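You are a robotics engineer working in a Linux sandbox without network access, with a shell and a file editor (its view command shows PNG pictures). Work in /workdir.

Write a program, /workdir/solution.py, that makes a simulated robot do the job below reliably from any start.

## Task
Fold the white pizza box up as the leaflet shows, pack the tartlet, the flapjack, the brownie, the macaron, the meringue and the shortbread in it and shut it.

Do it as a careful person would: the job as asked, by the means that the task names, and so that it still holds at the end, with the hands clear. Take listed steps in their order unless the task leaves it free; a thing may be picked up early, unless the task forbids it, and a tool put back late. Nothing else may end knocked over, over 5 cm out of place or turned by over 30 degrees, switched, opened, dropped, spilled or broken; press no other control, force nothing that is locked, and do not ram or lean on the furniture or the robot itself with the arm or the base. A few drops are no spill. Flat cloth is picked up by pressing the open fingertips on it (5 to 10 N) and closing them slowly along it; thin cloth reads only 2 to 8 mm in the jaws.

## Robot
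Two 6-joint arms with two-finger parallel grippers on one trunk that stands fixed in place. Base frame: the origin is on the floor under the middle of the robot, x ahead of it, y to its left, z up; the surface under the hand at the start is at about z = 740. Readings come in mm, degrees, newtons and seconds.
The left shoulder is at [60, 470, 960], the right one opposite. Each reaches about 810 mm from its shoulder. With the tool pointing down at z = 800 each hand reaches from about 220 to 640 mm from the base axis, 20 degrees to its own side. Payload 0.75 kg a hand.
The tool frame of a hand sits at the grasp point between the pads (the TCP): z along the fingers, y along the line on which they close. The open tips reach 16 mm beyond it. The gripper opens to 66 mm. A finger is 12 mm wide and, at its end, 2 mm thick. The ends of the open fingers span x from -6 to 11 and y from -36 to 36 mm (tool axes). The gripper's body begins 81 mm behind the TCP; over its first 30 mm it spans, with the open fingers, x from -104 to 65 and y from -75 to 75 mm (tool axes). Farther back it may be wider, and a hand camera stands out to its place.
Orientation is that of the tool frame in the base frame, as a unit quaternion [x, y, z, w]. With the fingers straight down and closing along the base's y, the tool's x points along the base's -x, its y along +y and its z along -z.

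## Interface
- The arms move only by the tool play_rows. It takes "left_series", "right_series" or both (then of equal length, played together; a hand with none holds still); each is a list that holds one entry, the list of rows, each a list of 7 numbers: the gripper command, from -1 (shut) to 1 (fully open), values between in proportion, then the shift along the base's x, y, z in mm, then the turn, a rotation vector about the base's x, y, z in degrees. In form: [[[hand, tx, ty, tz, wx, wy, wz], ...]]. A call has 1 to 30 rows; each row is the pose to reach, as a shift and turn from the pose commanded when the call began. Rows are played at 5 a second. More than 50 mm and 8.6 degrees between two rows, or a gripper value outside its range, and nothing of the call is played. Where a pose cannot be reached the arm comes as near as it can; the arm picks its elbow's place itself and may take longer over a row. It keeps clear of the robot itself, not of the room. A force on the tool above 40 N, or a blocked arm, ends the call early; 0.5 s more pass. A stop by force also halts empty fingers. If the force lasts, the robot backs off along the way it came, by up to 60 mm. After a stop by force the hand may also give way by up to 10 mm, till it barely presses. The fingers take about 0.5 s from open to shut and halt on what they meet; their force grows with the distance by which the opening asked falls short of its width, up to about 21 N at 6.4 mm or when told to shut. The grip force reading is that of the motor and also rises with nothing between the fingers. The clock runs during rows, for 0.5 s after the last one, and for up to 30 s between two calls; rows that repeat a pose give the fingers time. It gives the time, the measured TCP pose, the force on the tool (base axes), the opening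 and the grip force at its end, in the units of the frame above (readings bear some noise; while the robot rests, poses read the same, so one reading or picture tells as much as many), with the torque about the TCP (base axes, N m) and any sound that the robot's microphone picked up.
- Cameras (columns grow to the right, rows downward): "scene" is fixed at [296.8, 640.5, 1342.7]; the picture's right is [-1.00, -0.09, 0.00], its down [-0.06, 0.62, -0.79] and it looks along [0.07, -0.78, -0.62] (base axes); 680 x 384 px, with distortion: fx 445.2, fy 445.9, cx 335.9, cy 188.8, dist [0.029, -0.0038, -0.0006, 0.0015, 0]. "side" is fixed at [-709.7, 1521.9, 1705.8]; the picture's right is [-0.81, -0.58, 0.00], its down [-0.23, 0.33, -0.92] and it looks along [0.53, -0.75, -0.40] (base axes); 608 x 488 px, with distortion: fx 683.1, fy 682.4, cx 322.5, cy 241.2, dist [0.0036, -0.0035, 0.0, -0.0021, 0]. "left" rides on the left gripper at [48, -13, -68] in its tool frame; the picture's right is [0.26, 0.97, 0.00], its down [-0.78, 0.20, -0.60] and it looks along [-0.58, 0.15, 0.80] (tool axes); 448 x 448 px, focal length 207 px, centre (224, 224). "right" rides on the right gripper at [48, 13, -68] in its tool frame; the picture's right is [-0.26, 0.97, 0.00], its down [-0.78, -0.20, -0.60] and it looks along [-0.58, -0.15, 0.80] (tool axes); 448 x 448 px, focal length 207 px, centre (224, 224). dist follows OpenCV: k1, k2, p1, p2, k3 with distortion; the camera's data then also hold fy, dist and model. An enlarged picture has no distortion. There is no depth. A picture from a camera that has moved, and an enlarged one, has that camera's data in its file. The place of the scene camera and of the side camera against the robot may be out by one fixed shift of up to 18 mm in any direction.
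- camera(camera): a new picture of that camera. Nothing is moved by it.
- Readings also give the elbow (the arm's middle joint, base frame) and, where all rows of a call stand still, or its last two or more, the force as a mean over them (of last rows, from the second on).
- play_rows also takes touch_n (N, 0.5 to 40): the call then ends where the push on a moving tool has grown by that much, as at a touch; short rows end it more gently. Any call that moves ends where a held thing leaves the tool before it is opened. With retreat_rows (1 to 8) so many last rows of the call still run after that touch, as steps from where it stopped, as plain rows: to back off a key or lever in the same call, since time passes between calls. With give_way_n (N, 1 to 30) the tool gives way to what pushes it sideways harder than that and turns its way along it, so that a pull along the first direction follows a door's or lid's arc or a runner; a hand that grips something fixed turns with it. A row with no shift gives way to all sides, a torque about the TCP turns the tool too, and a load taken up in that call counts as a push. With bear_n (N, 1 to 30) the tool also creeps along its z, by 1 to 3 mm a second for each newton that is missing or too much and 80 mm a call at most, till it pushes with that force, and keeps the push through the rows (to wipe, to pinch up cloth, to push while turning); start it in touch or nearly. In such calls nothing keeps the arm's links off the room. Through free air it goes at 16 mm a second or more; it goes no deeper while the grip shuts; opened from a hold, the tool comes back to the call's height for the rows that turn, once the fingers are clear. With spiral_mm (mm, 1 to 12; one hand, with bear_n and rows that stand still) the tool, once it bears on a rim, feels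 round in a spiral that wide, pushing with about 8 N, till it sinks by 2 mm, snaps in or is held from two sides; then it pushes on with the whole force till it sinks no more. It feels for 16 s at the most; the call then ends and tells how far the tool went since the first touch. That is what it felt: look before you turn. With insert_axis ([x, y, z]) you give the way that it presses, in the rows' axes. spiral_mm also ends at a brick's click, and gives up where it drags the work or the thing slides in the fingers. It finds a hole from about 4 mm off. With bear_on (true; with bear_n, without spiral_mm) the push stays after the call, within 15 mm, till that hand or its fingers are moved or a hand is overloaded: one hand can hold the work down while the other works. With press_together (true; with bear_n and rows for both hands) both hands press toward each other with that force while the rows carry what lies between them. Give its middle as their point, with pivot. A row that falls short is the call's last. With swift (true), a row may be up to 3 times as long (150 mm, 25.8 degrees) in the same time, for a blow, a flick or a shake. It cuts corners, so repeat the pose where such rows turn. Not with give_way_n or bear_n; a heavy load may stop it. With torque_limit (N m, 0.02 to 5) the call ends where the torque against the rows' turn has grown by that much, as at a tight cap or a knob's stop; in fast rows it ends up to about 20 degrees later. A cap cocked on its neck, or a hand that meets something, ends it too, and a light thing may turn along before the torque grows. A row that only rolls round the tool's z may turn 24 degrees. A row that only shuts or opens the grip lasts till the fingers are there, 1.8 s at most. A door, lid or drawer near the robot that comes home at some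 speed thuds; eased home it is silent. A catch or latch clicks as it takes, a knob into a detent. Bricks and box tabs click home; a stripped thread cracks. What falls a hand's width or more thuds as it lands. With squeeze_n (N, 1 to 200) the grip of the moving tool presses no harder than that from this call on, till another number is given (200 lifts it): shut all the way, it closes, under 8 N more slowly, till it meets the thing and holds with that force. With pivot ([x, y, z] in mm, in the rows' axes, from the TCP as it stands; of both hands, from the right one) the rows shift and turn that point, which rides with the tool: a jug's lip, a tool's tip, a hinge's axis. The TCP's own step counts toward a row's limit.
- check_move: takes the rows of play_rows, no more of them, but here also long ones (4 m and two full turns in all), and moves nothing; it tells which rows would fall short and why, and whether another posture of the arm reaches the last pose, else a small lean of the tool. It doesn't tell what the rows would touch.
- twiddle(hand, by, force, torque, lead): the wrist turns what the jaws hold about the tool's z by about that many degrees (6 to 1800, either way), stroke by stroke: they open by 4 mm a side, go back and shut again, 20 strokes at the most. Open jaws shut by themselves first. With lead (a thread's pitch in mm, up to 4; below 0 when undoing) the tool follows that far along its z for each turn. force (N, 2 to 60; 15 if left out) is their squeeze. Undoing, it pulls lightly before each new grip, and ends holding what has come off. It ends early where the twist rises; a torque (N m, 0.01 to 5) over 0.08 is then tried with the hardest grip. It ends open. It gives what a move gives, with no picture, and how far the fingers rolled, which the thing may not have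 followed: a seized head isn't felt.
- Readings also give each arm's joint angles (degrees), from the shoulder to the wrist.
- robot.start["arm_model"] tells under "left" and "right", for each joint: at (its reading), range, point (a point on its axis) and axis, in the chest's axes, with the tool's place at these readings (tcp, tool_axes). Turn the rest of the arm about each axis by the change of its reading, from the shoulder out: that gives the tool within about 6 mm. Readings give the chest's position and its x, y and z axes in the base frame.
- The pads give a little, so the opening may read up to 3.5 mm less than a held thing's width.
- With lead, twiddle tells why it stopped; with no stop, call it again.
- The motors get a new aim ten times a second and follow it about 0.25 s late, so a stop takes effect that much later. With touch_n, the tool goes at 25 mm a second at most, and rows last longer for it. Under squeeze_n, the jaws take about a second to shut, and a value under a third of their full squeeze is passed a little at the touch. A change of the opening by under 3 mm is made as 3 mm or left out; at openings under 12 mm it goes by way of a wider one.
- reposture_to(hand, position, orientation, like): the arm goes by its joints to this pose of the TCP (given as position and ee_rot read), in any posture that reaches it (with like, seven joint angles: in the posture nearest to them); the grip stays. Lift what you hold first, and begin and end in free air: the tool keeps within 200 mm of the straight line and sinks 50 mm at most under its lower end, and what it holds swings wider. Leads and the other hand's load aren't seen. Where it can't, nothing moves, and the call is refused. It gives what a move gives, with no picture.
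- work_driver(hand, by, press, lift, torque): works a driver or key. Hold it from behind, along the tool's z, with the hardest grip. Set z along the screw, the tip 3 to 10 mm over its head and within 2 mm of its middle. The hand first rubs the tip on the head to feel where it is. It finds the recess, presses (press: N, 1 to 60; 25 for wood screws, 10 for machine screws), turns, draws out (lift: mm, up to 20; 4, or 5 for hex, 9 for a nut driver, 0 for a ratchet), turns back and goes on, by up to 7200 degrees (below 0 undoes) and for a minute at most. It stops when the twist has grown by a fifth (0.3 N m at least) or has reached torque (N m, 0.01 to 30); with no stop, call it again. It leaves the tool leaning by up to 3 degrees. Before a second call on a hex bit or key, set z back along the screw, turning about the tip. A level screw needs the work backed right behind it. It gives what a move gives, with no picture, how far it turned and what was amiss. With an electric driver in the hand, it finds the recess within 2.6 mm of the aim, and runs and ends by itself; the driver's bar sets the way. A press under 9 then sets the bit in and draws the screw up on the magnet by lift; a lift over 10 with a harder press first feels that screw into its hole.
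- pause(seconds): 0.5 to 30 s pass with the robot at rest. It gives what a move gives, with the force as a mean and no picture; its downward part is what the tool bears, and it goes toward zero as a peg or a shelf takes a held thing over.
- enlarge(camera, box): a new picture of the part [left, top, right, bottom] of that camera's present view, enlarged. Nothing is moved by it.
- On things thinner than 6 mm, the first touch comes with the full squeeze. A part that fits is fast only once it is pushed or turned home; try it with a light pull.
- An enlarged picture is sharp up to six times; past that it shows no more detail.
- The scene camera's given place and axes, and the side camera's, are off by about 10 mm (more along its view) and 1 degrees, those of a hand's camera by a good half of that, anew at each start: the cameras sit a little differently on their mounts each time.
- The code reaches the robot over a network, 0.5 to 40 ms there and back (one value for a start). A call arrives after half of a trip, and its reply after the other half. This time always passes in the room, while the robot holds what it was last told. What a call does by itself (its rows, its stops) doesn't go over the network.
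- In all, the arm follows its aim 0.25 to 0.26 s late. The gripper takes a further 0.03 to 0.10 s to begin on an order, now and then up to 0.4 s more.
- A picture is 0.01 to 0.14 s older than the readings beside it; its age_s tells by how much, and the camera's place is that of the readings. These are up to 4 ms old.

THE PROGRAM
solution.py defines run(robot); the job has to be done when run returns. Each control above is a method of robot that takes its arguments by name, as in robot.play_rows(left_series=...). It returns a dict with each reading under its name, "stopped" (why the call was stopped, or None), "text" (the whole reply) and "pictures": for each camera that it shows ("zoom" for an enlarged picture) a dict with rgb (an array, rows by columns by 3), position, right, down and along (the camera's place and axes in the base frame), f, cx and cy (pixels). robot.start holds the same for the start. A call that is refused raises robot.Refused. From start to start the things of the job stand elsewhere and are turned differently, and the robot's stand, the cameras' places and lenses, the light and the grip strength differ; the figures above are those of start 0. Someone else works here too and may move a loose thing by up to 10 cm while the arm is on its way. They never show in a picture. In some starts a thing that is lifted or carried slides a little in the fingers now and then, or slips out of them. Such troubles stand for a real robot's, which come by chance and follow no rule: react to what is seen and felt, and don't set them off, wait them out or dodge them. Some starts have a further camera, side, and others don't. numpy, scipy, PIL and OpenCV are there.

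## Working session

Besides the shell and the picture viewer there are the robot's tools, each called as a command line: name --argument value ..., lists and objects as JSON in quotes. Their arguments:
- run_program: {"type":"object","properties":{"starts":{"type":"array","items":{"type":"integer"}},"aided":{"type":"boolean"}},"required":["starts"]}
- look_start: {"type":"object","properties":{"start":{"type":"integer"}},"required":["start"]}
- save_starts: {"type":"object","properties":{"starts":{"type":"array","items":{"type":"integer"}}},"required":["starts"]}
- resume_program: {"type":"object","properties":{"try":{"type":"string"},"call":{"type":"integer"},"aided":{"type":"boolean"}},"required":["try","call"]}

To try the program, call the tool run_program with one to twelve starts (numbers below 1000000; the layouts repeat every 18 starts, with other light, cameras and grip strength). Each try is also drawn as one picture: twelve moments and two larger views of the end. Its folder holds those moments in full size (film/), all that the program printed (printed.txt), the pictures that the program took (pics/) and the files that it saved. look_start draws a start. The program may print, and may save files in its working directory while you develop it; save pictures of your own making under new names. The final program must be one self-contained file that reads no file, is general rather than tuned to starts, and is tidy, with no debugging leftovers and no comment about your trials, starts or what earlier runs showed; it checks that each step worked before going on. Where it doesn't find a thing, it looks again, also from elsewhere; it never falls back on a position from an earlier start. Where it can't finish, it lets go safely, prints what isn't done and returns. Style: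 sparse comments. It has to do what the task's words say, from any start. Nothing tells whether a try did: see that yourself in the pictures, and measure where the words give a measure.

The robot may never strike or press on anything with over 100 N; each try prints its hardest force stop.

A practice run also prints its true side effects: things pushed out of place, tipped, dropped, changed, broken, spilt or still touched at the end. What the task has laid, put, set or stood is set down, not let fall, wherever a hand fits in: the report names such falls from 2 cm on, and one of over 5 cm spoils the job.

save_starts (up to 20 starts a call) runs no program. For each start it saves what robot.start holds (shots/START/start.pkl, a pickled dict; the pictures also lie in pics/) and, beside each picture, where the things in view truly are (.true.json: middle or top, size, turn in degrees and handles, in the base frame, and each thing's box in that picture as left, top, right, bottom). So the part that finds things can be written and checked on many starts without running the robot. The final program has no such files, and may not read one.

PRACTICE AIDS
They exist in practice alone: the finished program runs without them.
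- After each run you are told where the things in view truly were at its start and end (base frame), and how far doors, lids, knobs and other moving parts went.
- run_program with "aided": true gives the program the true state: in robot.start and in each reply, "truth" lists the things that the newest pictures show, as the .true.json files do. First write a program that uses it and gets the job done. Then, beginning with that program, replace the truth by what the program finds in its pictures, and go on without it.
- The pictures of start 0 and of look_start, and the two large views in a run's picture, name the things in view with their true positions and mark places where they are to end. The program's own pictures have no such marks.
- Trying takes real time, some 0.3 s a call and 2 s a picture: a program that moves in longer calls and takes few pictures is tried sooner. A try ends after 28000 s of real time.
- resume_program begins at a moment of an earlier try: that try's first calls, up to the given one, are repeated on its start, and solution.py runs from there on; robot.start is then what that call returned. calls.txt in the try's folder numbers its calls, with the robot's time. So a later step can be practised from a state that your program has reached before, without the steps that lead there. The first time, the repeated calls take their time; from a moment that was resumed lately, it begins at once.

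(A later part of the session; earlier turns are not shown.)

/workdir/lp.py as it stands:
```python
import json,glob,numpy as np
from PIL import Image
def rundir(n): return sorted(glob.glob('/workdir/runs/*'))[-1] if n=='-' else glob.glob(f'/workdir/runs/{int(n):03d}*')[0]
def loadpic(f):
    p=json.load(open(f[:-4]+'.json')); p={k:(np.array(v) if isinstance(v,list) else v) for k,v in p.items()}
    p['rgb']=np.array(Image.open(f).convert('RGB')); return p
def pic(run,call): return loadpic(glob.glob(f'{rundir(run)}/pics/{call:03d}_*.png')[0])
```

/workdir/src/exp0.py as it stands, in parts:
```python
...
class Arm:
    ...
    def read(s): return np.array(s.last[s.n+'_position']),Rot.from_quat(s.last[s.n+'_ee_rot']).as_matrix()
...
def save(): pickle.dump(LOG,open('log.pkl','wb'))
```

View /workdir/v/m.png

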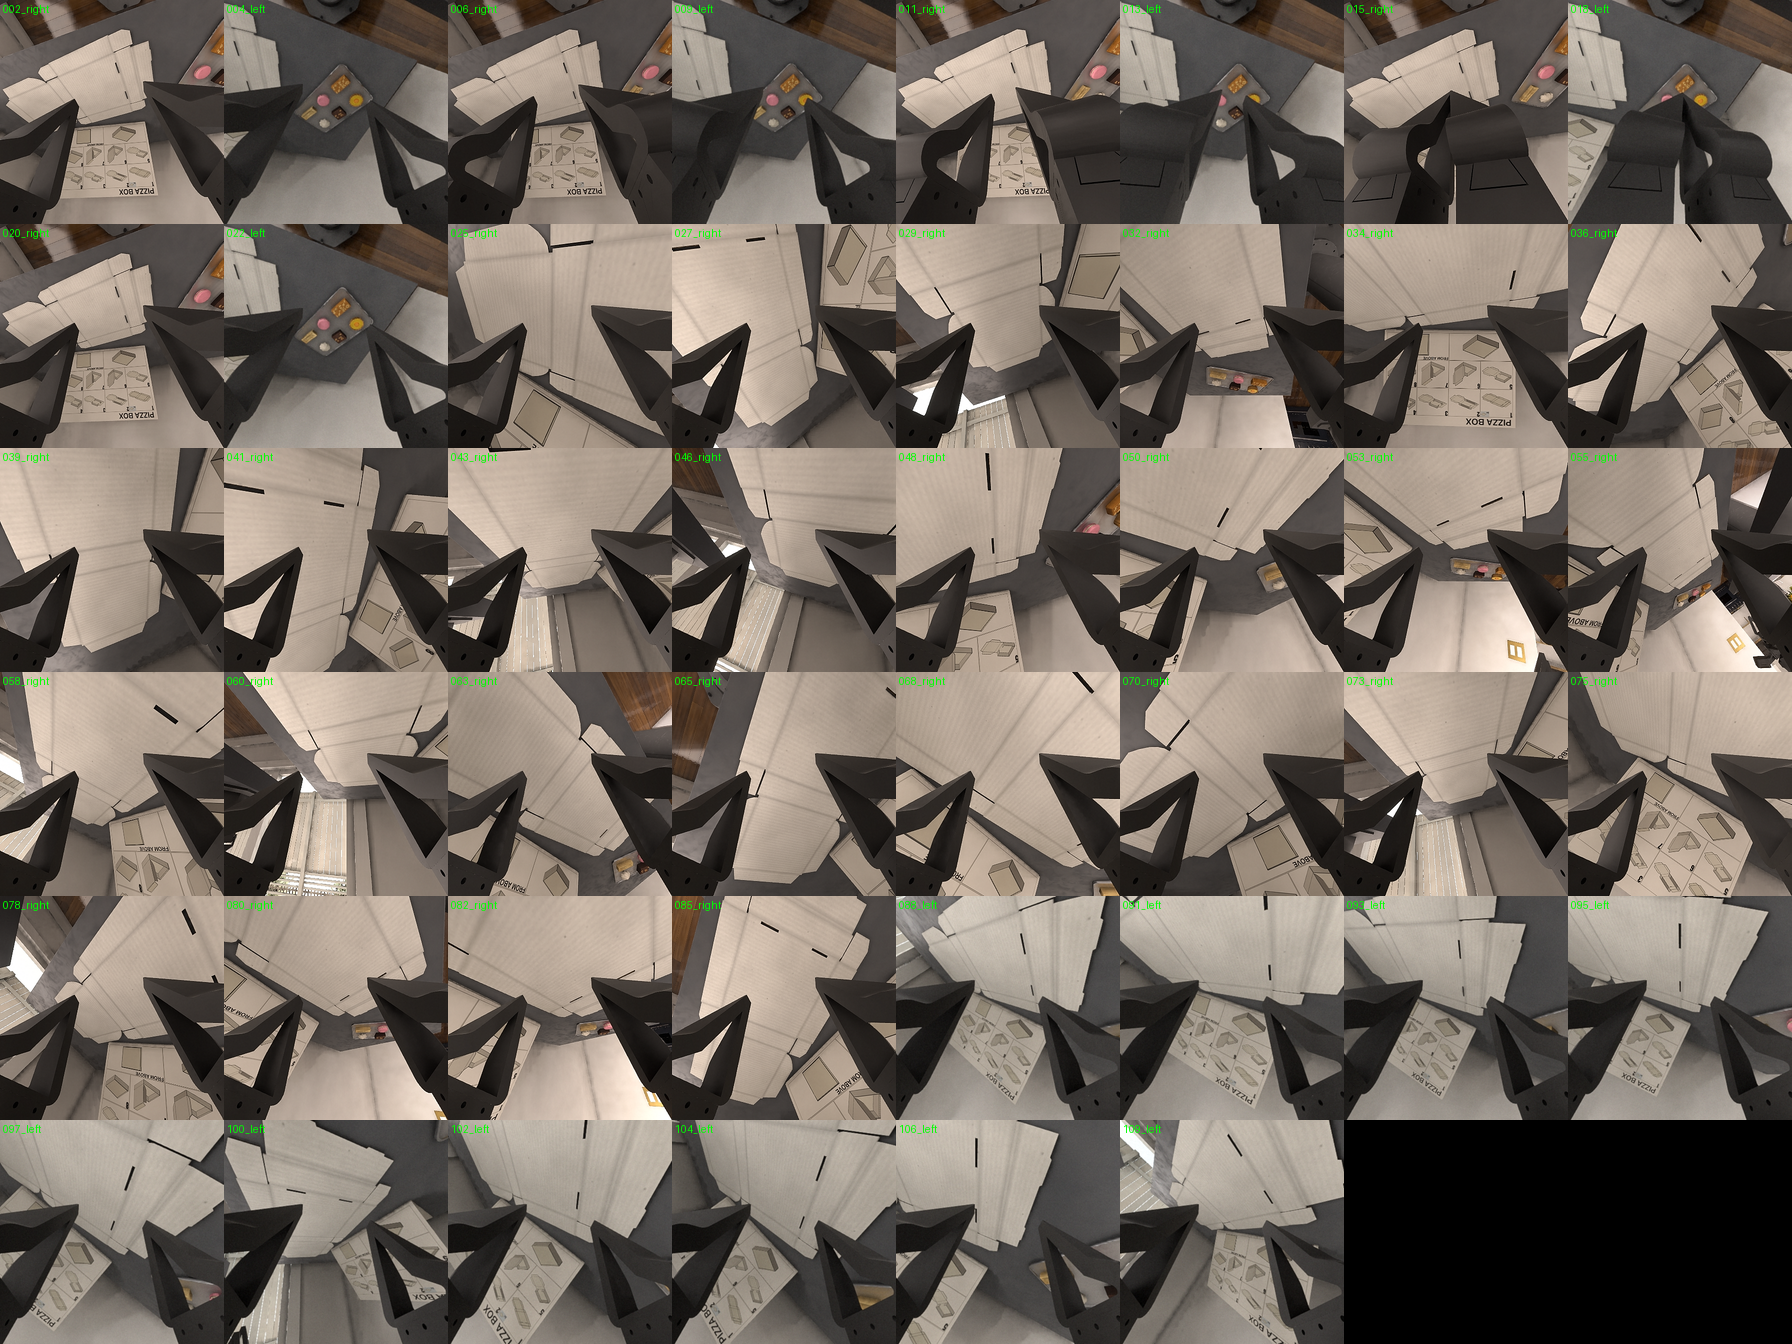

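```bash
cd /workdir; python3 -c "
from lp import *; import pickle,cv2
L=pickle.load(open('runs/005_start0/log.pkl','rb'))
for l in L[:10]: print(l['arm'],l['reply'][l['arm']+'_width'],l['reply']['time'])
ims=[]
for c in (32,6):
    im=pic(5,c)['rgb']; im=(255*(im/255.)**0.55).astype(np.uint8); im=cv2.resize(im[128:],None,fx=2.2,fy=2.2,interpolation=cv2.INTER_CUBIC); ims.append(im)
Image.fromarray(np.hstack(ims)).save('v/m.png')
"; head -30 runs/005_start0/printed.txt
```

```text
right 65.9 1.3
left 65.9 2.7
right 42.9 4.3
left 42.9 6.1
right 23.0 7.6
left 23.0 9.2
right 0.0 10.8
left 0.0 12.4
right 65.9 14.2
left 65.9 15.9
r cmd [ 321.5 -145.8 1031.6] err [ 0.1  0.3 -0.1] [ 0.1 -0.1  0. ] F [0.3, 0.4, 0.8] 
l cmd [ 324.1  140.6 1007.8] err [-0.5  0.7  0.3] [0.2 0.2 0. ] F [-1.9, 0.7, -1.2] 
r cmd [ 321.5 -145.8 1031.6] err [ 0.1  0.3 -0.1] [ 0.1 -0.1  0. ] F [-0.4, 0.2, 0.4] 
l cmd [ 324.1  140.6 1007.8] err [ 0.6 -0.8  0.1] [-0.3 -0.2  0. ] F [1.1, -1.9, 0.8] 
r cmd [ 321.5 -145.8 1031.6] err [0.6 0.3 0. ] [ 0.1 -0.2  0. ] F [-1.2, 0.7, 0.5] 
l cmd [ 324.1  140.6 1007.8] err [ 0.1 -0.4 -0.1] [-0.2  0.   0. ] F [0.6, -0.6, 1.4] 
r cmd [ 321.5 -145.8 1031.6] err [ 0.6  0.2 -0.1] [ 0.1 -0.1  0. ] F [0.7, 1.5, 0.9] 
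l cmd [ 324.1  140.6 1007.8] err [-0.5  0.3  0. ] [0.  0.2 0. ] F [-1.2, 0.6, -0.9] 
r cmd [ 321.5 -145.8 1031.6] err [ 0.6  0.1 -0.1] [ 0.1 -0.1  0. ] F [0.1, 1.5, 0.3] 
l cmd [ 324.1  140.6 1007.8] err [0.5 0.4 0. ] [ 0.1 -0.  -0. ] F [0.0, 1.3, 1.0] 
dict_keys(['stopped', 'text', 'taken', 'truth', 'pictures'])
r cmd [ 444.8 -344.4  814.1] err [-5.3  0.7  3.9] [ 0.8  0.5 -0.4] F [-3.3, -0.5, 0.9] 
r cmd [ 456.8 -259.5  903.5] err [-0.4 -1.2 -3.7] [-1.6  0.8 -0.4] F [2.0, 0.5, -0.8] 
r cmd [ 456.9 -373.5  896.3] err [-5.7  1.6  1.2] [-0.9 -0.  -0.4] F [-3.6, -1.1, 0.1] 
r cmd [ 378.2 -220.1  874.7] err [-3.4 -5.   1.9] [ 0.2  2.1 -0.8] F [-2.7, -1.1, -0.1] 
r cmd [ 451.1 -226.4  878.8] err [-3.8 -5.6  0.2] [0.2 0.5 0.4] F [-1.0, -2.7, 0.1] 
r cmd [ 402.3 -277.4  898.9] err [-2.1  1.   0.1] [-0.5  0.2 -0. ] F [4.1, 1.2, -0.1] 
r cmd [ 439.3 -323.2  849.2] err [-3.   3.2  6. ] [-0.6 -0.8  0.2] F [0.4, -0.2, 1.1] 
r cmd [ 470.2 -184.   833.9] err [-7.2 -5.9 -1.5] [-1.   0.2 -0.5] F [-1.7, -1.4, -0.1] 
r cmd [ 420.5 -181.1  833.1] err [-3.2 -3.9  0.8] [-1.2  0.   0.6] F [-2.7, -2.2, 0.3] 
r cmd [ 437.4 -335.4  877.2] err [-4.9 -0.8 -7.5] [-1.5  0.9  0.5] F [-0.7, 0.1, -1.2] 
r cmd [ 443.8 -140.6  854. ] err [-2.4 -6.5 -0.1] [ 0.2  0.8 -0.8] F [-2.7, -2.4, 0.6] 
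r cmd [ 491.4 -133.8  856. ] err [-2.7 -5.7 -1.3] [ 0.7  1.5 -0.8] F [-2.7, -2.5, 2.1] 
r cmd [ 415.9 -200.3  881.1] err [-3.7  0.  -3.9] [0.1 2.4 0.6] F [2.1, 1.3, -1.0] 
r cmd [ 487.8 -423.4  896.4] err [-5.2  1.7  1.2] [ 1.   2.  -0.5] F [-3.2, 0.6, 0.4] 
r cmd [ 477.7 -173.1  858. ] err [-1.8 -2.3 -0.2] [-0.4 -0.   0.8] F [-4.4, -3.7, -0.1] 
r cmd [ 432.1 -290.7  903.1] err [-2.4  3.8 -4.4] [-1.3  0.9  1.1] F [3.5, 1.8, -0.3] 
r cmd [ 455.5 -423.   885.8] err [-4.7  1.1  2.4] [ 0.9  1.7 -0.6] F [-4.0, 0.4, 0.5] 
r cmd [ 370.7 -321.3  853. ] err [ 0.3 -2.4 -0.5] [-0.3 -0.1 -0.2] F [2.0, 0.3, -1.2] 
r cmd [ 477.5 -358.   822.5] err [-5.8 -2.8  1.4] [ 1.1  1.8 -0.9] F [-3.2, -1.1, 1.1] 
```

View /workdir/v/m.png

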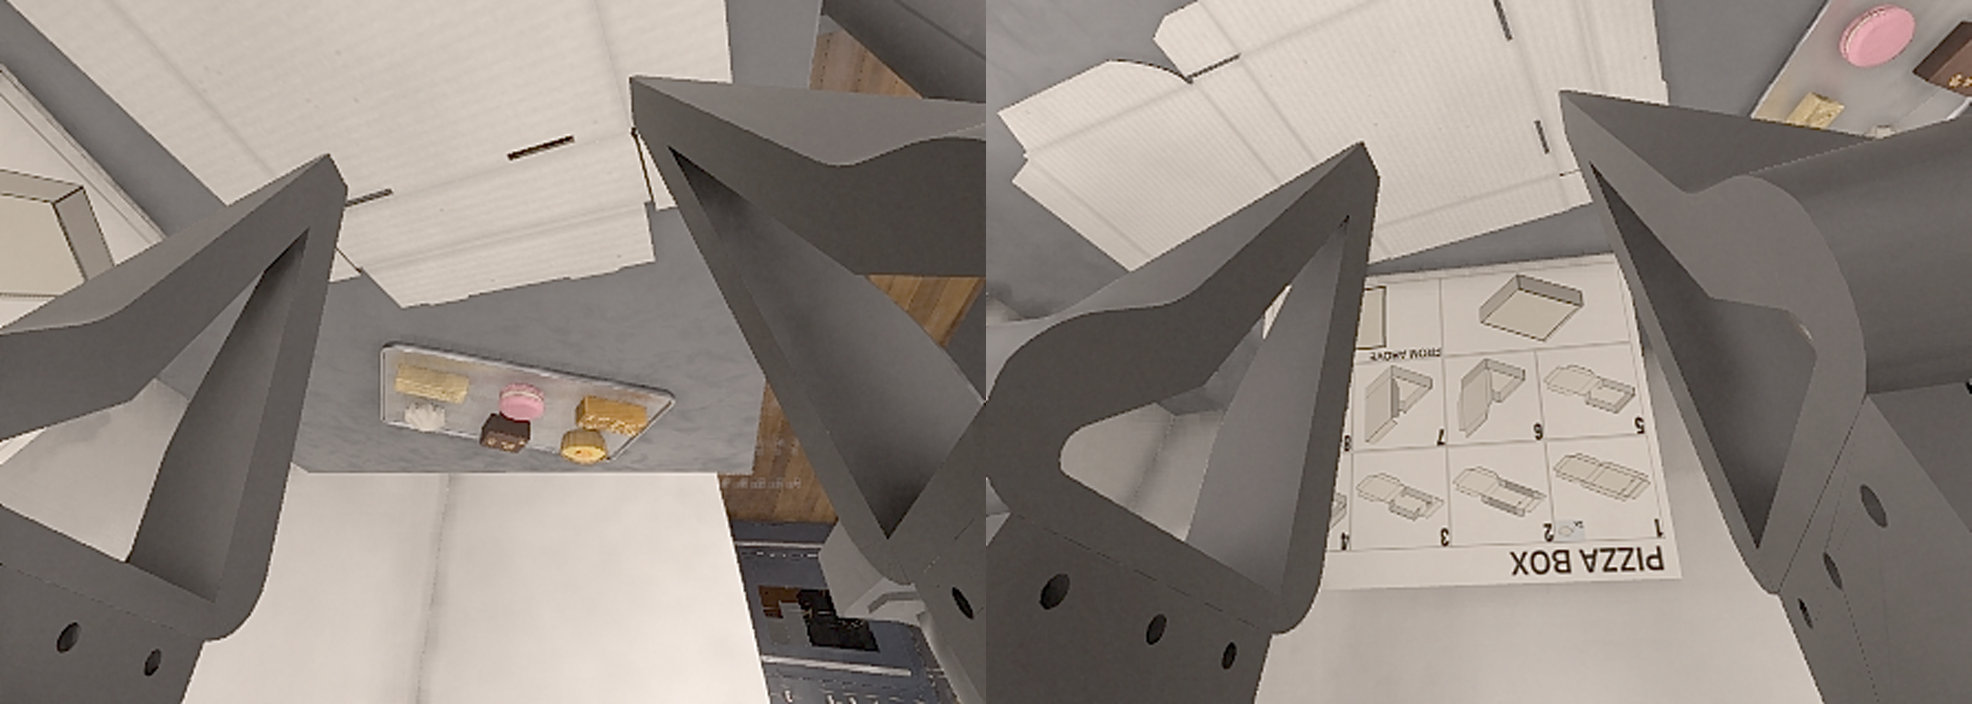

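```bash
cd /workdir; python3 -c "
import numpy as np,pickle
from scipy.optimize import least_squares
from scipy.spatial.transform import Rotation as Rot
s=pickle.load(open('shots/0/start.pkl','rb'))
for n in ('left','right'):
    p=s['pictures'][n]; R=Rot.from_quat(s[n+'_ee_rot']).as_matrix(); print(n,R.T@(p['position']-s[n+'_position']),[ (R.T@p[k]).round(4) for k in ('right','down','along')])
Rc=R.T@np.array([p[k] for k in ('right','down','along')]).T; tc=R.T@(p['position']-s['right_position'])
obs=[(65.9,-1,0,dict(A=(329,155),B=(346,188),C=(306,231),D=(216,600),S1=(152,662),S2=(68,637),K=(100,325),N=(155,378))),
(65.9,1,0,dict(A=(631,79),B=(636,131),C=(669,147),D=(889,539),S1=(962,603),K=(825,164),N=(855,274))),
(42.9,-1,986,dict(A=(1363,143),B=(1378,177),C=(1348,216),D=(1282,596),S1=(1228,656),S2=(1156,629),S3=(1055,591),K=(1178,303),N=(1205,386),M=(1060,462))),
(42.9,1,986,dict(A=(1561,92),B=(1567,141),C=(1592,162),D=(1760,546),S1=(1804,613),S2=(1832,572),S3=(1873,507),K=(1690,193),N=(1713,298),M=(1812,338)))]
K=['A','B','C','D','S1','S2','S3','K','N','M']
def res(x):
    Rm=Rot.from_rotvec(x[3:6],degrees=True).as_matrix()@Rc; t=tc+x[:3]; P=x[6:].reshape(-1,3); r=[]
    for w,sg,off,d in obs:
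        for k,(u,v) in d.items():
            X=P[K.index(k)].copy(); X[1]=sg*(X[1]+w/2); c=Rm.T@(X-t)
            r+=[207.3*c[0]/c[2]+224-(u-off)/2.2,207.3*c[1]/c[2]+224-(v/2.2+128)]
    r+=list(x[:3]/50)+list(x[3:6]/5)+[P[0,2]-16,P[1,2]-16,P[0,0]+P[1,0],3*P[0,1]]
    return r
x0=np.r_[np.zeros(6),np.tile([0,0,-20.],len(K))]
o=least_squares(res,x0); print(np.std(o.fun),o.x[:6].round(2))
for k,p in zip(K,o.x[6:].reshape(-1,3)): print(k,p.round(1))
"
python3 -c "
from lp import *; import cv2
ims=[]
for c in (6,9):
    im=pic(4,c)['rgb']; im=(255*(im/255.)**0.6).astype(np.uint8); ims.append(im)
Image.fromarray(np.hstack(ims)).save('v/m.png')"
```

```text
left [ 47.60559445 -13.15393677 -68.38604627] [array([0.2557, 0.9668, 0.0018]), array([-0.7758,  0.2063, -0.5963]), array([-0.5769,  0.1511,  0.8026])]
right [ 48.32669036  11.90829965 -67.72837956] [array([-0.256 ,  0.9667,  0.0011]), array([-0.7752, -0.2047, -0.5977]), array([-0.5776, -0.1538,  0.8017])]
1.445617862966012 [-4.97  2.97 -5.86 -0.34  0.77  0.13]
A [ 5.1  0.3 16.2]
B [-5.1  0.3 15.8]
C [-1.5  2.4 -1.8]
D [-22.7   8.2 -54.6]
S1 [-15.9   8.  -61.6]
S2 [ -4.3   8.3 -61.7]
S3 [  7.4   8.6 -61.7]
K [ 15.5   5.9 -38.4]
N [  3.2   8.6 -39.9]
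M [ 14.3   8.2 -54.5]
```

```bash
cd /workdir; cat > src/geo0.py <<'E'
import numpy as np, cv2
from scipy.spatial.transform import Rotation as Rot
def rv(v): return Rot.from_rotvec(v,degrees=True).as_matrix()
def tf(R=None,p=(0,0,0)):
    T=np.eye(4); T[:3,3]=p
    if R is not None: T[:3,:3]=R
    return T
def about(pt,ax,deg):
    R=rv(np.asarray(ax,float)*deg); return tf(R,pt-R@np.asarray(pt,float))
def app(T,P): return np.asarray(P)@T[:3,:3].T+T[:3,3]
def camT(p): return tf(np.array([p['right'],p['down'],p['along']]).T,p['position'])
def project(p,T,P):
    c=(P-T[:3,3])@T[:3,:3]; z=np.maximum(c[...,2],1e-3); x=c[...,0]/z;y=c[...,1]/z
    if 'dist' in p:
        k1,k2,p1,p2,k3=p['dist']; r=np.minimum(x*x+y*y,3); s=1+k1*r+k2*r*r+k3*r**3
        x,y=x*s+2*p1*x*y+p2*(r+2*x*x),y*s+p1*(r+2*y*y)+2*p2*x*y
    return np.stack([p['f']*x+p['cx']-.5,p.get('fy',p['f'])*y+p['cy']-.5],-1)
half=[(0,-205.4),(40,-205.4),(41,-208.4),(70.5,-208.4),(71.5,-205.4),(95.5,-205.4),(99,-161.4),(99,-154.6),(102.6,-154.6),(102.6,-106.6),(104.5,-103.2),(104.6,-161.7),(137.5,-161.7),(147.3,-142),(147.3,-103.2),(149.6,-103.2),(149.6,103.2),(147.8,103.2),(147.8,138.5),(137.8,157.8),(105,157.8),(104.8,103.2),(101.6,106.4),(101.6,154.6),(98.2,154.6),(98.3,160.4),(106.1,162.4),(115,169.2),(127.1,185.5),(137.4,204),(137.4,335),(98.4,350),(98,357.4),(92.2,357.4),(80.8,397),(0,397)]
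OUT=np.array(half+[(-x,y) for x,y in half[-2:0:-1]])
SLOTS=[np.array([(37.8,-101.4),(37.8,-97.1),(74,-97.1),(74,-101.4)])+[dx,0] for dx in (0,-111.8)]
def samples(step=5):
    P=[];N=[]
    for poly in [OUT]+SLOTS:
        for a,b in zip(poly,np.roll(poly,-1,0)):
            L=np.linalg.norm(b-a)
            if L<8: continue
            n=max(1,int(L/step)); d=(b-a)/L
            for t in (np.arange(n)+.5)/n:
                q=a+(b-a)*t
                if 100<abs(q[0])<106 and abs(d[1])>.9 and 103<abs(q[1])<162: continue
                P.append([*q,2.8]); N.append([d[1],-d[0],0])
    return np.array(P),np.array(N)
SP,SN=samples()
FING=np.array([(5.1,0,16),(-5.1,0,16),(5.1,2.2,16),(-5.1,2.2,16),(15.5,6,-38),(17,20,-38),(26,8,-50),(26,22,-50),(-29,8,-54),(-29,22,-54),(-22,8,-72),(15,8,-72),(-22,22,-72),(15,22,-72)])
def finger_mask(p,mount,w,grow=6):
    m=np.zeros(p['rgb'].shape[:2],np.uint8)
    for s in (1,-1):
        for part in (FING[:6],FING[[0,1,2,3,4,5,8,9]],FING[4:]):
            F=(part+[0,w/2,0])*[1,s,1]
            uv=np.clip(project(p,mount,F),-3000,3000).astype(np.int32); cv2.fillConvexPoly(m,cv2.convexHull(uv),1)
    return cv2.dilate(m,np.ones((2*grow+1,)*2,np.uint8))>0
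def sample(img,uv): return cv2.remap(img,uv[...,0].astype(np.float32),uv[...,1].astype(np.float32),cv2.INTER_LINEAR,borderMode=cv2.BORDER_REPLICATE)
def fit_flat(p,T0,B,mask,ranges=(30,30,20,12,8,5,3,3),P=None,N=None,prior=(15,5),sign=1):
    g=cv2.GaussianBlur(np.log(p['rgb'].astype(np.float32).mean(2)+10),(0,0),.8); H,W=g.shape
    P=app(B,SP if P is None else P); N=(SN if N is None else N)@B[:3,:3].T
    x=np.zeros(6); cam=lambda x:tf(rv(x[3:])@T0[:3,:3],T0[:3,3]+x[:3])
    D=np.cross(N,B[:3,2])
    for r in ranges:
        T=cam(x); uv=project(p,T,P); t=project(p,T,P+D)-uv; n=np.stack([t[:,1],-t[:,0]],1); n/=np.linalg.norm(n,axis=1)[:,None]+1e-9
        n*=np.sign(((project(p,T,P+N)-uv)*n).sum(1))[:,None]
        ok=(uv>3).all(1)&(uv[:,0]<W-4)&(uv[:,1]<H-4)&((P-T[:3,3])@T[:3,2]>10)
        ok[ok]&=~mask[uv[ok,1].astype(int),uv[ok,0].astype(int)]
        k=np.arange(-r-1,r+1.1,.5); U=uv[ok,None]+k[None,:,None]*n[ok,None]
        pr=sample(g,U); gr=sign*(pr[:,:-2]-pr[:,2:])*(sample(mask.astype(np.float32),U)[:,1:-1]<.5); k=k[1:-1]
        i=np.clip((np.minimum(gr,.25)*np.exp(-.5*(k/r)**2)+.05*gr).argmax(1),1,len(k)-2); j=np.arange(len(i))
        for _ in range(3): i=np.clip(i+(gr[j,i+1]>gr[j,i])-(gr[j,i-1]>gr[j,i]),1,len(k)-2)
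        a,b,c=gr[j,i-1],gr[j,i],gr[j,i+1]; d=k[i]+.25*np.clip((a-c)/np.minimum(a-2*b+c,-1e-6),-1,1)
        good=b>.06; Pk=P[ok][good]; nk=n[ok][good]; tgt=((uv[ok]*n[ok]).sum(1)+d)[good]
        f=lambda x:(project(p,cam(x),Pk)*nk).sum(1)-tgt
        pw=np.repeat(1/np.array(prior),3)
        for it in range(4):
            e=f(x); J=np.stack([(f(x+h*.01)-e)/.01 for h in np.eye(6)],1); sc=max(r/(2+it),.6); w=1/(1+(e/sc)**2)**2/sc**2/3
            A=J.T@(J*w[:,None])+np.diag(pw**2); x=x-np.linalg.solve(A,J.T@(w*e)+pw**2*x)
    e=f(x)
    return cam(x),dict(n=int(ok.sum()),inl=int((abs(e)<1).sum()),rms=float(np.sqrt(np.mean(e[abs(e)<1]**2))),cov=np.linalg.inv(A),uv=project(p,cam(x),P[ok]),x=x)
E
cat > an1.py <<'E'
import sys; sys.path.insert(0,'src')
from geo0 import *; import pickle
from PIL import Image
L=pickle.load(open('runs/005_start0/log.pkl','rb')); tp=np.load('truepose.npy')[0]
B=tf(rv([0,0,np.degrees(tp[2])]),[tp[0],tp[1],740]); out=[]; ims=[]
for l in L:
    if 'pic' not in l: continue
    p=l['pic']; n=l['arm']; r=l['reply']; Tt=tf(Rot.from_quat(r[n+'_ee_rot']).as_matrix(),r[n+'_position']); T0=camT(p); M=np.linalg.inv(Tt)@T0
    if n=='right': M=tf(rv([-.34,.77,.13])@M[:3,:3],M[:3,3]+[-5,3,-5.9])
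    m=finger_mask(p,M,r[n+'_width'],8)
    T,i=fit_flat(p,T0,B,m); print(n[0],i['n'],i['inl'],round(i['rms'],2),i['x'].round(1),np.sqrt(np.diag(i['cov'])).round(1)[[0,1,2,3]],r[n+'_joint angles'])
    im=p['rgb'].copy(); im[m,0]+=40
    for u in i['uv']: cv2.circle(im,tuple(u.round().astype(int)),1,(255,0,0),-1)
    ims.append(cv2.resize(im,(300,300),interpolation=cv2.INTER_AREA)); out.append(dict(arm=n,T=T,T0=T0,Tt=Tt,q=r[n+'_joint angles'],info=i,F=r[n+'_ft_force']))
pickle.dump(out,open('fit5.pkl','wb'))
ims=ims[8:32:2]+ims[-6:]
Image.fromarray(np.vstack([np.hstack(ims[i*6:i*6+6]) for i in range(3)])).save('v/m.png')
E
time python3 an1.py
```

```text
r 268 267 0.19 [-6.2 11.5 -4.1 -0.2 -5.3 -0.7] [1.2 0.9 1.2 0.1] [51.1, 12.1, 0.0, 79.8, 0.0, 89.3, 50.9]
l 74 72 0.16 [ 1.9 -9.9 -1.2 -0.9 -0.8  2.2] [7.  6.  7.6 1.3] [51.2, 13.6, 0.0, 82.1, 0.1, 85.8, 51.0]
r 248 247 0.2 [-6.2 11.3 -4.1 -0.2 -5.3 -0.7] [1.2 0.9 1.2 0.1] [51.1, 12.1, 0.0, 79.8, 0.1, 89.3, 50.9]
l 91 80 0.18 [ 1.3 -9.9 -1.4 -1.  -0.8  2.3] [6.5 6.  7.5 1.3] [51.2, 13.6, 0.0, 82.2, 0.1, 85.2, 51.0]
r 231 229 0.2 [-5.7 11.2 -4.1 -0.2 -5.2 -0.7] [1.4 1.  1.1 0.1] [51.1, 12.0, 0.0, 79.8, 0.1, 89.2, 50.9]
l 135 111 0.26 [ -7.6 -14.3   1.6  -0.2  -2.    2.9] [2.5 2.6 2.9 0.5] [51.2, 13.6, 0.0, 82.2, 0.1, 85.4, 51.0]
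r 230 228 0.21 [-4.7 11.4 -3.8 -0.2 -5.1 -0.7] [1.8 1.  1.1 0.1] [51.1, 12.0, 0.0, 79.8, 0.1, 89.2, 50.9]
l 134 134 0.22 [ -7.9 -14.    1.2  -0.3  -2.    2.9] [2.2 2.4 2.4 0.4] [51.2, 13.6, 0.0, 82.2, 0.2, 85.7, 51.0]
r 266 266 0.2 [-6.2 11.4 -4.3 -0.2 -5.3 -0.7] [1.1 0.9 1.1 0.1] [51.1, 12.0, 0.0, 79.9, 0.1, 89.2, 50.9]
l 74 73 0.18 [ 2.4 -9.7 -1.7 -1.  -0.7  2.1] [7.  6.  7.7 1.3] [51.2, 13.6, 0.0, 82.2, -0.1, 85.6, 51.0]
r 140 137 0.22 [-2.5 10.6 -0.  -1.7 -4.3  2. ] [1.  0.4 0.3 0.1] [25.2, 37.7, 0.0, 86.2, -13.8, 81.5, 11.3]
r 207 207 0.32 [-8.2  8.9  6.5 -0.7 -3.8  1.6] [1.1 0.9 0.7 0.1] [27.2, 9.4, 0.0, 115.2, 3.3, 27.6, 108.7]
r 125 125 0.2 [-3.5  8.1  5.3 -2.  -3.9  1.3] [1.8 0.6 0.4 0.1] [14.8, 9.8, 0.0, 110.5, -1.8, 49.7, 101.0]
r 120 120 0.24 [-6.1  8.8  3.7 -1.3 -3.8  1. ] [1.9 1.1 1.5 0.2] [36.7, 12.9, 0.0, 110.3, 3.0, 50.2, -50.8]
r 103 103 0.22 [-4.  13.   2.   0.  -3.8  2.2] [2.6 1.5 2.9 0.2] [38.1, 19.7, 0.0, 101.2, -19.7, 49.8, 44.7]
r 205 204 0.36 [-6.5  5.6 -0.8 -2.3 -3.5  0.5] [0.7 0.6 0.4 0.1] [21.0, 6.0, 0.0, 118.1, 25.0, 44.1, 36.7]
r 128 128 0.15 [-6.7  7.   2.7 -2.4 -3.1  1. ] [1.  1.5 0.4 0.1] [14.6, 11.7, 0.0, 121.1, 28.8, 31.5, 66.4]
r 147 147 0.19 [-9.5 10.3  3.9 -0.2 -3.9  1.8] [1.6 0.4 1.7 0.1] [33.8, 23.7, 0.0, 108.7, 7.2, 19.6, 90.9]
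r 159 159 0.22 [-2.1 12.8  4.6  0.1 -5.   2.2] [1.4 0.3 0.4 0.1] [46.9, 38.6, 0.0, 79.4, -20.0, 77.0, 127.0]
r 117 117 0.17 [ 3.2  8.   0.  -2.6 -4.7  1.1] [3.7 1.2 3.4 0.5] [22.9, 34.0, 0.0, 81.7, -6.1, 92.0, 94.8]
r 86 86 0.18 [-4.4  7.7 -1.  -2.2 -3.3  0.5] [3.  1.1 1.5 0.4] [32.6, 29.1, 0.0, 92.0, 25.9, 49.5, -3.5]
r 80 79 0.16 [-3.5  8.6 -0.3 -1.8 -3.4  0.3] [4.5 1.7 1.2 0.5] [33.2, 39.4, 0.0, 71.2, 13.4, 63.5, -22.6]
r 125 125 0.19 [-9.9  8.2  3.8 -1.3 -3.5  1. ] [2.2 1.  0.8 0.2] [33.6, 12.0, 0.0, 116.5, 19.3, 26.6, -58.9]
r 180 180 0.3 [-5.2  3.6  3.9 -5.2 -1.3  0.1] [1.4 0.4 0.5 0.1] [-3.9, 35.8, 0.0, 75.2, 22.8, 96.2, -91.4]
r 173 170 0.31 [-0.7 10.4 -1.9 -1.7 -5.1 -0. ] [1.3 0.4 0.5 0.1] [36.2, 55.5, 0.0, 41.4, -2.5, 103.4, 77.5]
r 142 142 0.18 [ 2.5 10.8  2.7 -1.8 -5.2  1.5] [1.7 0.6 0.6 0.1] [32.9, 31.7, 0.0, 79.3, -13.6, 92.8, 118.8]
r 158 157 0.19 [-1.2  7.5  4.9 -4.3 -2.4  0.6] [2.1 0.5 0.5 0.1] [5.2, 28.9, 0.0, 85.1, 3.7, 89.0, -56.8]
r 130 130 0.22 [-6.   4.2 -2.8 -3.2 -2.8  1.1] [0.6 0.8 0.5 0.1] [12.0, 10.3, 0.0, 123.7, 31.6, 48.6, 36.8]
r 80 79 0.14 [-0.4 -0.2  4.1 -1.6 -3.1  2.2] [ 7.8 14.   9.   1.2] [18.1, 31.2, 0.0, 92.5, -7.7, 65.5, -33.2]
r 104 104 0.24 [-2.7  6.4  0.1 -3.1 -2.6  0.8] [2.2 1.  1.  0.2] [11.2, 21.0, 0.0, 105.8, 19.8, 58.6, 22.8]
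r 132 94 0.31 [-21.2  -2.7 -24.9  -3.1  -5.4   3.9] [2.6 3.8 0.9 0.2] [39.0, 25.2, 0.0, 88.9, -18.1, 75.1, 126.8]
r 114 114 0.16 [-5.3 12.1  3.7 -0.4 -4.4  2.2] [5.9 2.9 4.8 0.7] [33.3, 26.7, 0.0, 87.9, -23.7, 74.8, 13.8]
r 192 191 0.29 [-3.4 10.1 -4.4 -1.5 -5.6  0.6] [1.  0.6 0.7 0.1] [38.8, 35.5, 0.0, 70.8, -3.5, 99.9, 60.0]
r 141 141 0.33 [-6.4  7.1  3.3 -2.2 -3.4  0.8] [1.6 1.3 0.9 0.2] [23.7, 8.1, 0.0, 112.1, 13.2, 47.9, -49.5]
r 91 91 0.21 [-6.3  4.2  2.6 -3.1 -2.2  0.8] [6.2 2.6 3.  0.4] [16.5, 22.6, 0.0, 107.0, 34.4, 41.2, -76.8]
r 208 207 0.25 [ 0.1  6.8 -3.3 -3.1 -2.9 -0.4] [1.  0.4 0.2 0.1] [21.7, 29.2, 0.0, 81.4, 24.4, 74.8, 59.5]
l 259 251 0.3 [-8.2 -3.2  3.5 -1.1 -0.   3. ] [0.5 0.2 0.7 0.1] [55.9, 36.5, 0.0, 79.0, 22.4, 28.1, 11.7]
l 127 122 0.25 [-8.5 -3.8  2.5 -2.  -0.1  2.3] [1.4 0.5 0.7 0.1] [57.8, 57.3, 0.0, 41.1, -0.5, 46.6, 30.9]
l 199 192 0.28 [-8.6 -5.8  3.4 -1.6 -0.3  2.4] [0.5 0.3 0.7 0.1] [59.1, 35.9, 0.0, 73.8, 3.0, 40.1, 41.2]
l 157 157 0.34 [-10.3  -6.9   1.3  -1.9  -0.7   2.1] [0.7 0.5 1.2 0.1] [61.7, 45.7, 0.0, 58.9, -10.9, 50.0, 58.4]
l 152 151 0.34 [-9.5 -5.5  3.1 -1.9 -0.3  2. ] [0.4 0.3 0.7 0.1] [62.1, 50.4, 0.0, 59.1, -10.0, 39.7, 73.8]
l 265 258 0.29 [-10.   -3.    1.8  -2.   -0.8   2.4] [0.7 0.2 0.4 0.1] [56.0, 42.8, 0.0, 63.5, -3.9, 48.7, -24.6]
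l 180 177 0.3 [-4.5 -2.6  2.7 -0.5  0.2  3. ] [1.3 0.4 0.7 0.1] [47.3, 53.3, 0.0, 50.1, 28.6, 47.2, 21.2]
l 184 177 0.26 [-4.5 -3.2  3.7 -0.8  0.2  2.9] [1.7 0.5 0.7 0.1] [52.5, 46.6, 0.0, 61.6, 27.3, 38.7, 34.9]
l 104 94 0.27 [-7.1 -7.8  3.5 -0.7 -1.   3.1] [0.8 0.5 0.7 0.1] [51.2, 49.0, 0.0, 56.7, 11.4, 58.1, 45.8]
l 253 234 0.31 [-7.8 -1.1  2.5 -0.3 -0.   3.4] [0.9 0.3 0.4 0.1] [48.0, 47.6, 0.0, 57.5, 34.1, 48.8, -22.8]
real	0m1.695s
user	0m1.782s
sys	0m0.097s
```

View /workdir/v/m.png

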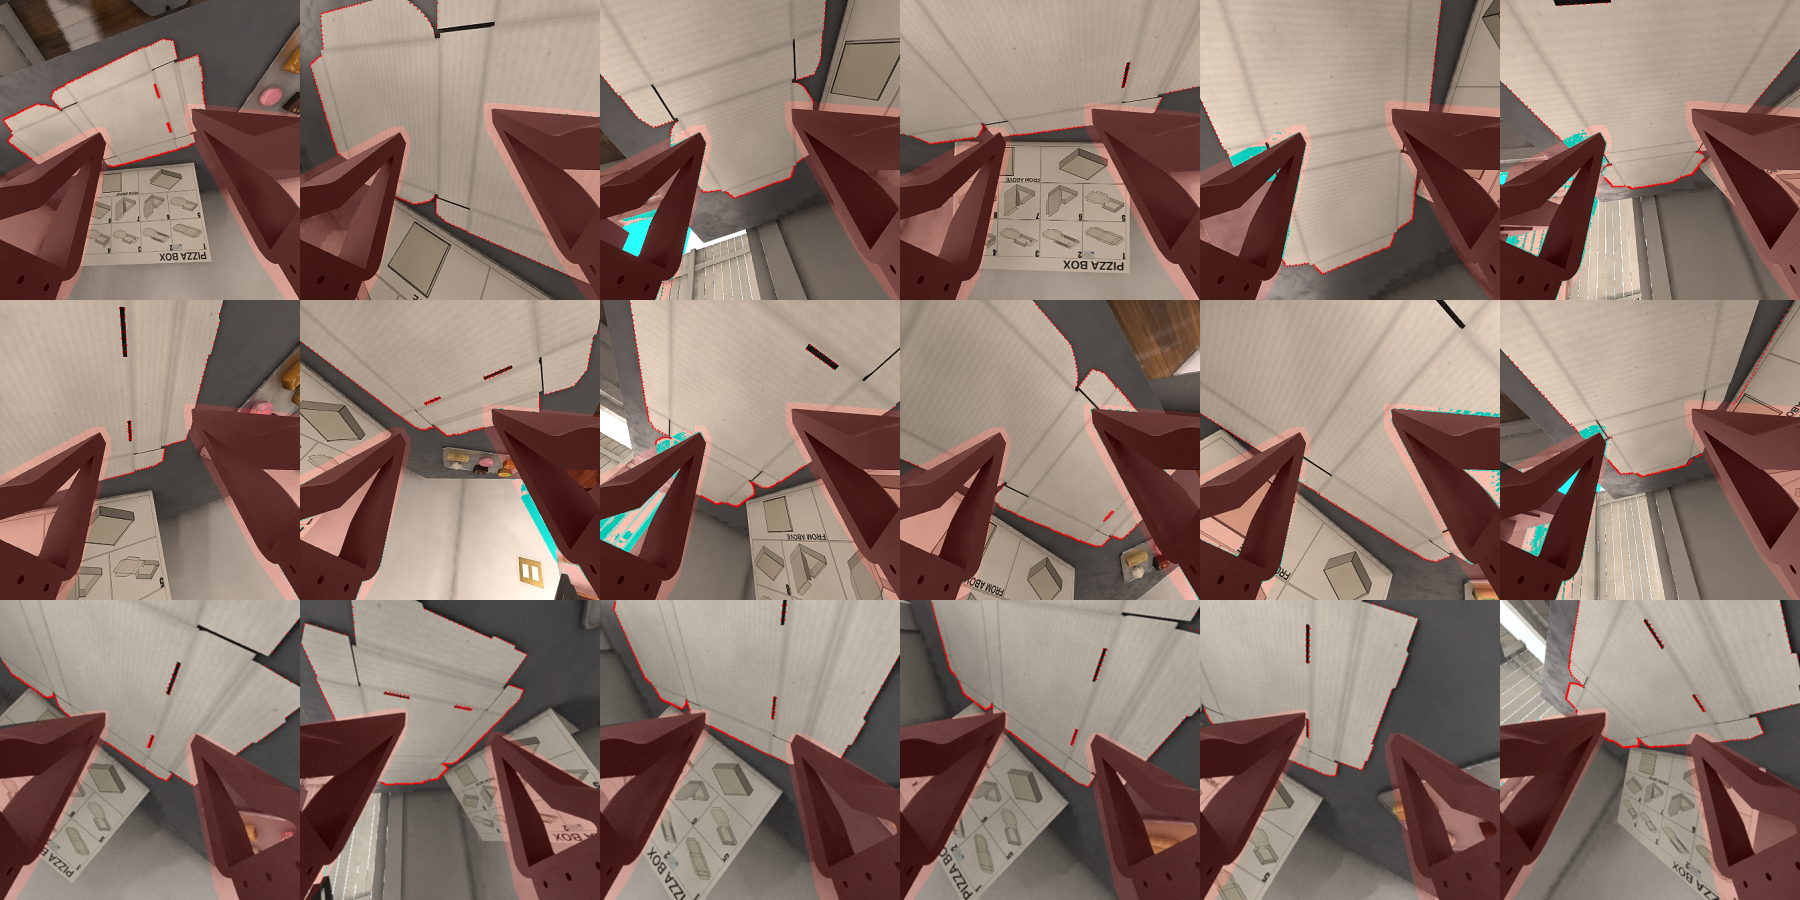

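```bash
cd /workdir; cat > src/kin0.py <<'E'
JI=[0,1,3,4,5,6]
class Kin:
    def __init__(s,start,n):
        m=start['arm_model'][n]; s.at=np.array(m['at'])[JI]; s.pt=np.array(m['point'])[JI]+[0,0,960]
        s.ax=np.array(m['axis'])[JI]; s.ax/=np.linalg.norm(s.ax,axis=1)[:,None]; s.lim=np.array(m['range'])[JI]
        U,_,V=np.linalg.svd(np.array(m['tool_axes']).T); s.T0=tf(U@V,np.array(m['tcp'])+[0,0,960])
    def chain(s,q):
        T=np.eye(4); pts=[];axs=[]
        for i in range(6):
            pts.append(app(T,s.pt[i])); axs.append(T[:3,:3]@s.ax[i]); T=T@about(s.pt[i],s.ax[i],q[i]-s.at[i])
        return T@s.T0,np.array(pts),np.array(axs)
    def fk(s,q): return s.chain(q)[0]
    def jac(s,q):
        T,p,a=s.chain(q); return T,np.vstack([np.cross(a,T[:3,3]-p).T*np.pi/180,a.T])
    def grav(s,q):
        T,p,a=s.chain(q)
        ms=[(1,.79,.3*p[1]+.7*p[2]),(2,.32,.65*p[2]+.35*p[4]),(3,.41,.17*p[2]+.83*p[4]),(4,.12,app(T,[0,0,-160])),(5,.62,app(T,[-25,0,-100]))]
        return np.array([sum(m*np.cross(c-p[i],[0,0,-9.81e-3])@a[i] for j,m,c in ms if j>=i) for i in range(6)])
    def ik(s,T,q):
        q=np.array(q,float)
        for _ in range(40):
            C,J=s.jac(q); e=np.r_[T[:3,3]-C[:3,3],Rot.from_matrix(T[:3,:3]@C[:3,:3].T).as_rotvec(degrees=True)]
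            if abs(e).max()<.02: break
            W=np.array([1,1,1,3,3,3.]); A=J*W[:,None]; d=np.linalg.solve(A.T@A+.02*np.eye(6),A.T@(e*W))
            q=np.clip(q+d*min(1,20/abs(d).max()),s.lim[:,0],s.lim[:,1])
        return q,abs(e).max()
E
cat > an2.py <<'E'
exec(open('src/geo0.py').read()); exec(open('src/kin0.py').read())
import pickle; from scipy.optimize import least_squares
np.set_printoptions(suppress=True,linewidth=160)
S=pickle.load(open('shots/0/start.pkl','rb')); D=pickle.load(open('fit5.pkl','rb'))
for n in ('right','left'):
  K=Kin(S,n); d=[x for x in D if x['arm']==n and x['info']['inl']>.85*x['info']['n']][4:]
  for x in d: x['q6']=np.array(x['q'])[JI]; x['g']=K.grav(x['q6']); x['F0']=K.fk(x['q6']); x['L']=np.linalg.cholesky(np.linalg.inv(x['info']['cov']/6+np.diag([.3,.3,.3,.05,.05,.05])**2)).T
  print(n,'fk err',np.max([abs(x['F0']-x['Tt'])[:3,3] for x in d],0))
  for name,pri in (('offs',[3]*6+[1e-3]*12),('offs+comp',[3]*6+[1e-3,1,1,2,2,2]+[1e-3]*6),('offs+comp+lash',[3]*6+[1e-3,1,1,2,2,2]+[1e-3,1,1,1,1,1])):
    def errs(p):
        E=[]
        for x in d:
            q=x['q6']+p[:6]+p[6:12]*x['g']+p[12:18]*np.tanh(x['g']/.03)
            T=K.fk(q)@np.linalg.inv(x['F0'])@x['Tt']@tf(rv(p[21:24]),p[18:21])@np.linalg.inv(x['Tt'])@x['T0']
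            T=tf(rv([0,0,p[26]]),[p[24],p[25],0])@T
            E.append(np.r_[T[:3,3]-x['T'][:3,3],Rot.from_matrix(T[:3,:3]@x['T'][:3,:3].T).as_rotvec(degrees=True)])
        return np.array(E)
    pr=np.array(pri+[6]*3+[1]*3+[.5,.5,.1])
    f=lambda p:np.r_[np.concatenate([x['L']@e for x,e in zip(d,errs(p))]),p/pr]
    o=least_squares(f,np.zeros(27),loss='soft_l1'); E=errs(o.x)
    print(name,'cost',round(o.cost,1),len(d)*6,'rms',np.sqrt((E**2).mean(0)).round(2)); print(o.x[:18].round(2).reshape(3,6),o.x[18:].round(2))
  if n=='right':
    for x,e in zip(d,E): print(e.round(1),x['g'].round(2),x['F'])
E
python3 an2.py
```

```text
right fk err [0.64890733 0.59358548 0.47919209]
offs cost 167.4 156 rms [1.69 1.98 1.45 0.18 0.25 0.16]
[[ 1.87 -0.24  0.42 -4.11 -2.84  1.73]
 [-0.    0.    0.    0.    0.   -0.  ]
 [ 0.   -0.    0.    0.   -0.   -0.  ]] [-0.24  2.46 -4.09 -0.3   0.12  0.33 -0.53  6.06 -0.79]
offs+comp cost 148.1 156 rms [1.72 2.02 1.36 0.17 0.25 0.16]
[[ 1.7  -0.86  0.27 -4.1  -2.9   1.76]
 [ 0.    0.05  0.17  0.49  0.09 -0.41]
 [ 0.   -0.    0.    0.   -0.   -0.  ]] [-0.33  2.33 -3.72 -0.32  0.06  0.32 -0.53  6.59 -0.6 ]
offs+comp+lash cost 145.3 156 rms [1.72 2.02 1.36 0.16 0.25 0.16]
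[[ 1.69 -0.8   0.27 -4.1  -2.88  1.8 ]
 [-0.    0.05  0.17  0.21  0.48 -0.04]
 [-0.   -0.09  0.03  0.06 -0.09 -0.02]] [-0.32  2.3  -3.71 -0.33  0.07  0.27 -0.53  6.78 -0.6 ]
[ 4.2 -0.9  3.8  0.1  0.6 -0. ] [ 0.    5.98  3.59  0.12  0.08 -0.  ] [0.1, 1.5, 0.3]
[ 1.1 -0.5 -0.5 -0.   0.1  0. ] [ 0.    7.36  2.78  0.15 -0.15 -0.04] [-3.3, -0.5, 0.9]
[ 0.3  0.4  0.2 -0.   0.1 -0.1] [0.   5.28 3.15 0.1  0.26 0.06] [2.0, 0.5, -0.8]
[ 0.4 -0.2 -0.7 -0.   0.1 -0. ] [0.   5.29 3.12 0.14 0.08 0.03] [-3.6, -1.1, 0.1]
[ 1.6 -1.4  0.6  0.3  0.1  0.3] [ 0.    5.59  3.11 -0.12  0.17 -0.01] [-2.7, -1.1, -0.1]
[-0.6 -0.8  1.5  0.2  0.1  0. ] [ 0.    6.37  3.26  0.21  0.19 -0.02] [-1.0, -2.7, 0.1]
[ 1.1 -0.2  0.7  0.   0.3  0.1] [ 0.    4.95  3.16 -0.06  0.21  0.06] [4.1, 1.2, -0.1]
[ 0.3 -0.8 -0.4 -0.1  0.   0. ] [ 0.    5.15  2.79 -0.01  0.18  0.05] [0.4, -0.2, 1.1]
[0.6 0.1 2.8 0.  0.4 0. ] [0.   6.36 2.88 0.09 0.3  0.07] [-1.7, -1.4, -0.1]
[1.  0.3 1.  0.1 0.1 0. ] [ 0.    7.52  2.88  0.3  -0.26 -0.01] [-2.7, -2.2, 0.3]
[-1.8 -0.6 -1.  -0.1  0.   0.2] [ 0.    7.16  2.86  0.2  -0.32 -0.07] [-0.7, 0.1, -1.2]
[-1.5 -0.7  0.9  0.2 -0.  -0. ] [ 0.    7.21  3.28 -0.16  0.21  0.06] [-2.7, -2.4, 0.6]
[-1.7  0.1  1.5 -0.1 -0.1 -0.2] [ 0.    8.19  3.5  -0.17  0.2   0.03] [-2.7, -2.5, 2.1]
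[ 2.8 -1.5  0.6  0.2  0.4  0.3] [ 0.    5.52  3.13 -0.15  0.32 -0.03] [2.1, 1.3, -1.0]
[ 0.6  0.3 -1.5 -0.   0.2  0. ] [ 0.    7.45  3.01 -0.37 -0.3   0.07] [-3.2, 0.6, 0.4]
[ 0.9  1.2 -0.3 -0.2  0.1 -0.2] [ 0.    8.86  3.29  0.18 -0.2  -0.05] [-4.4, -3.7, -0.1]
[-0.4 -1.7  0.   0.1 -0.1  0. ] [ 0.    7.1   2.96  0.26 -0.33 -0.04] [3.5, 1.8, -0.3]
[-1.7 -0.8 -1.7  0.1 -0.2  0.1] [ 0.    6.94  3.03 -0.15 -0.18  0.05] [-4.0, 0.4, 0.5]
[ 0.5  0.   1.   0.   0.1 -0.1] [ 0.    4.85  2.63 -0.1   0.04  0.04] [2.0, 0.3, -1.2]
[-2.   9.5 -0.9 -0.5 -0.5 -0.5] [ 0.    7.03  2.94 -0.01  0.02 -0.  ] [-3.2, -1.1, 1.1]
[-1.4 -0.6 -1.6 -0.1 -0.3  0.1] [ 0.    6.13  2.89 -0.09  0.06  0.03] [2.7, 1.3, 0.0]
[ 3.1 -0.1 -2.1 -0.3  0.1 -0.3] [ 0.    6.99  3.26  0.25  0.01 -0.06] [1.3, 2.0, 0.7]
[ 2.5  0.3  1.2 -0.   0.4 -0.1] [ 0.    7.57  3.15  0.16 -0.22 -0.06] [-3.8, -2.6, -0.5]
[ 1.1 -1.4 -0.1  0.1  0.2  0. ] [ 0.    5.29  3.28 -0.18  0.22 -0.  ] [2.3, 1.9, 0.2]
[-0.7  0.1  0.3 -0.  -0.  -0. ] [ 0.    6.32  2.94 -0.27  0.07  0.01] [-3.5, -1.0, -0.5]
[-3.   0.5 -0.5 -0.1 -0.4 -0.1] [ 0.    7.24  3.3  -0.12 -0.01  0.01] [-3.7, -1.6, -0.8]
left fk err [0.61966974 0.53502537 0.78029727]
offs cost 54.8 60 rms [1.02 0.64 1.03 0.08 0.2  0.11]
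[[ 0.92  0.51 -0.2  -0.61 -2.08  2.73]
 [ 0.    0.   -0.   -0.    0.   -0.  ]
 [-0.    0.   -0.   -0.   -0.   -0.  ]] [ 1.72 -1.59 -6.31 -0.38 -0.06 -0.19 -0.52 -1.61  0.84]
offs+comp cost 54.4 60 rms [1.04 0.62 1.01 0.08 0.18 0.11]
[[ 0.92  0.5  -0.05 -0.64 -2.13  2.78]
 [-0.    0.01 -0.05 -0.17  0.13 -0.31]
 [-0.    0.   -0.   -0.   -0.   -0.  ]] [ 1.79 -1.59 -6.56 -0.38 -0.06 -0.2  -0.51 -1.51  0.82]
offs+comp+lash cost 54.3 60 rms [1.05 0.62 1.02 0.08 0.18 0.11]
[[ 0.92  0.47 -0.07 -0.64 -1.96  2.79]
 [ 0.    0.   -0.05 -0.2   0.17  0.36]
 [-0.    0.05 -0.01  0.01 -0.19 -0.05]] [ 1.78 -1.61 -6.59 -0.38 -0.07 -0.2  -0.51 -1.4   0.81]
```

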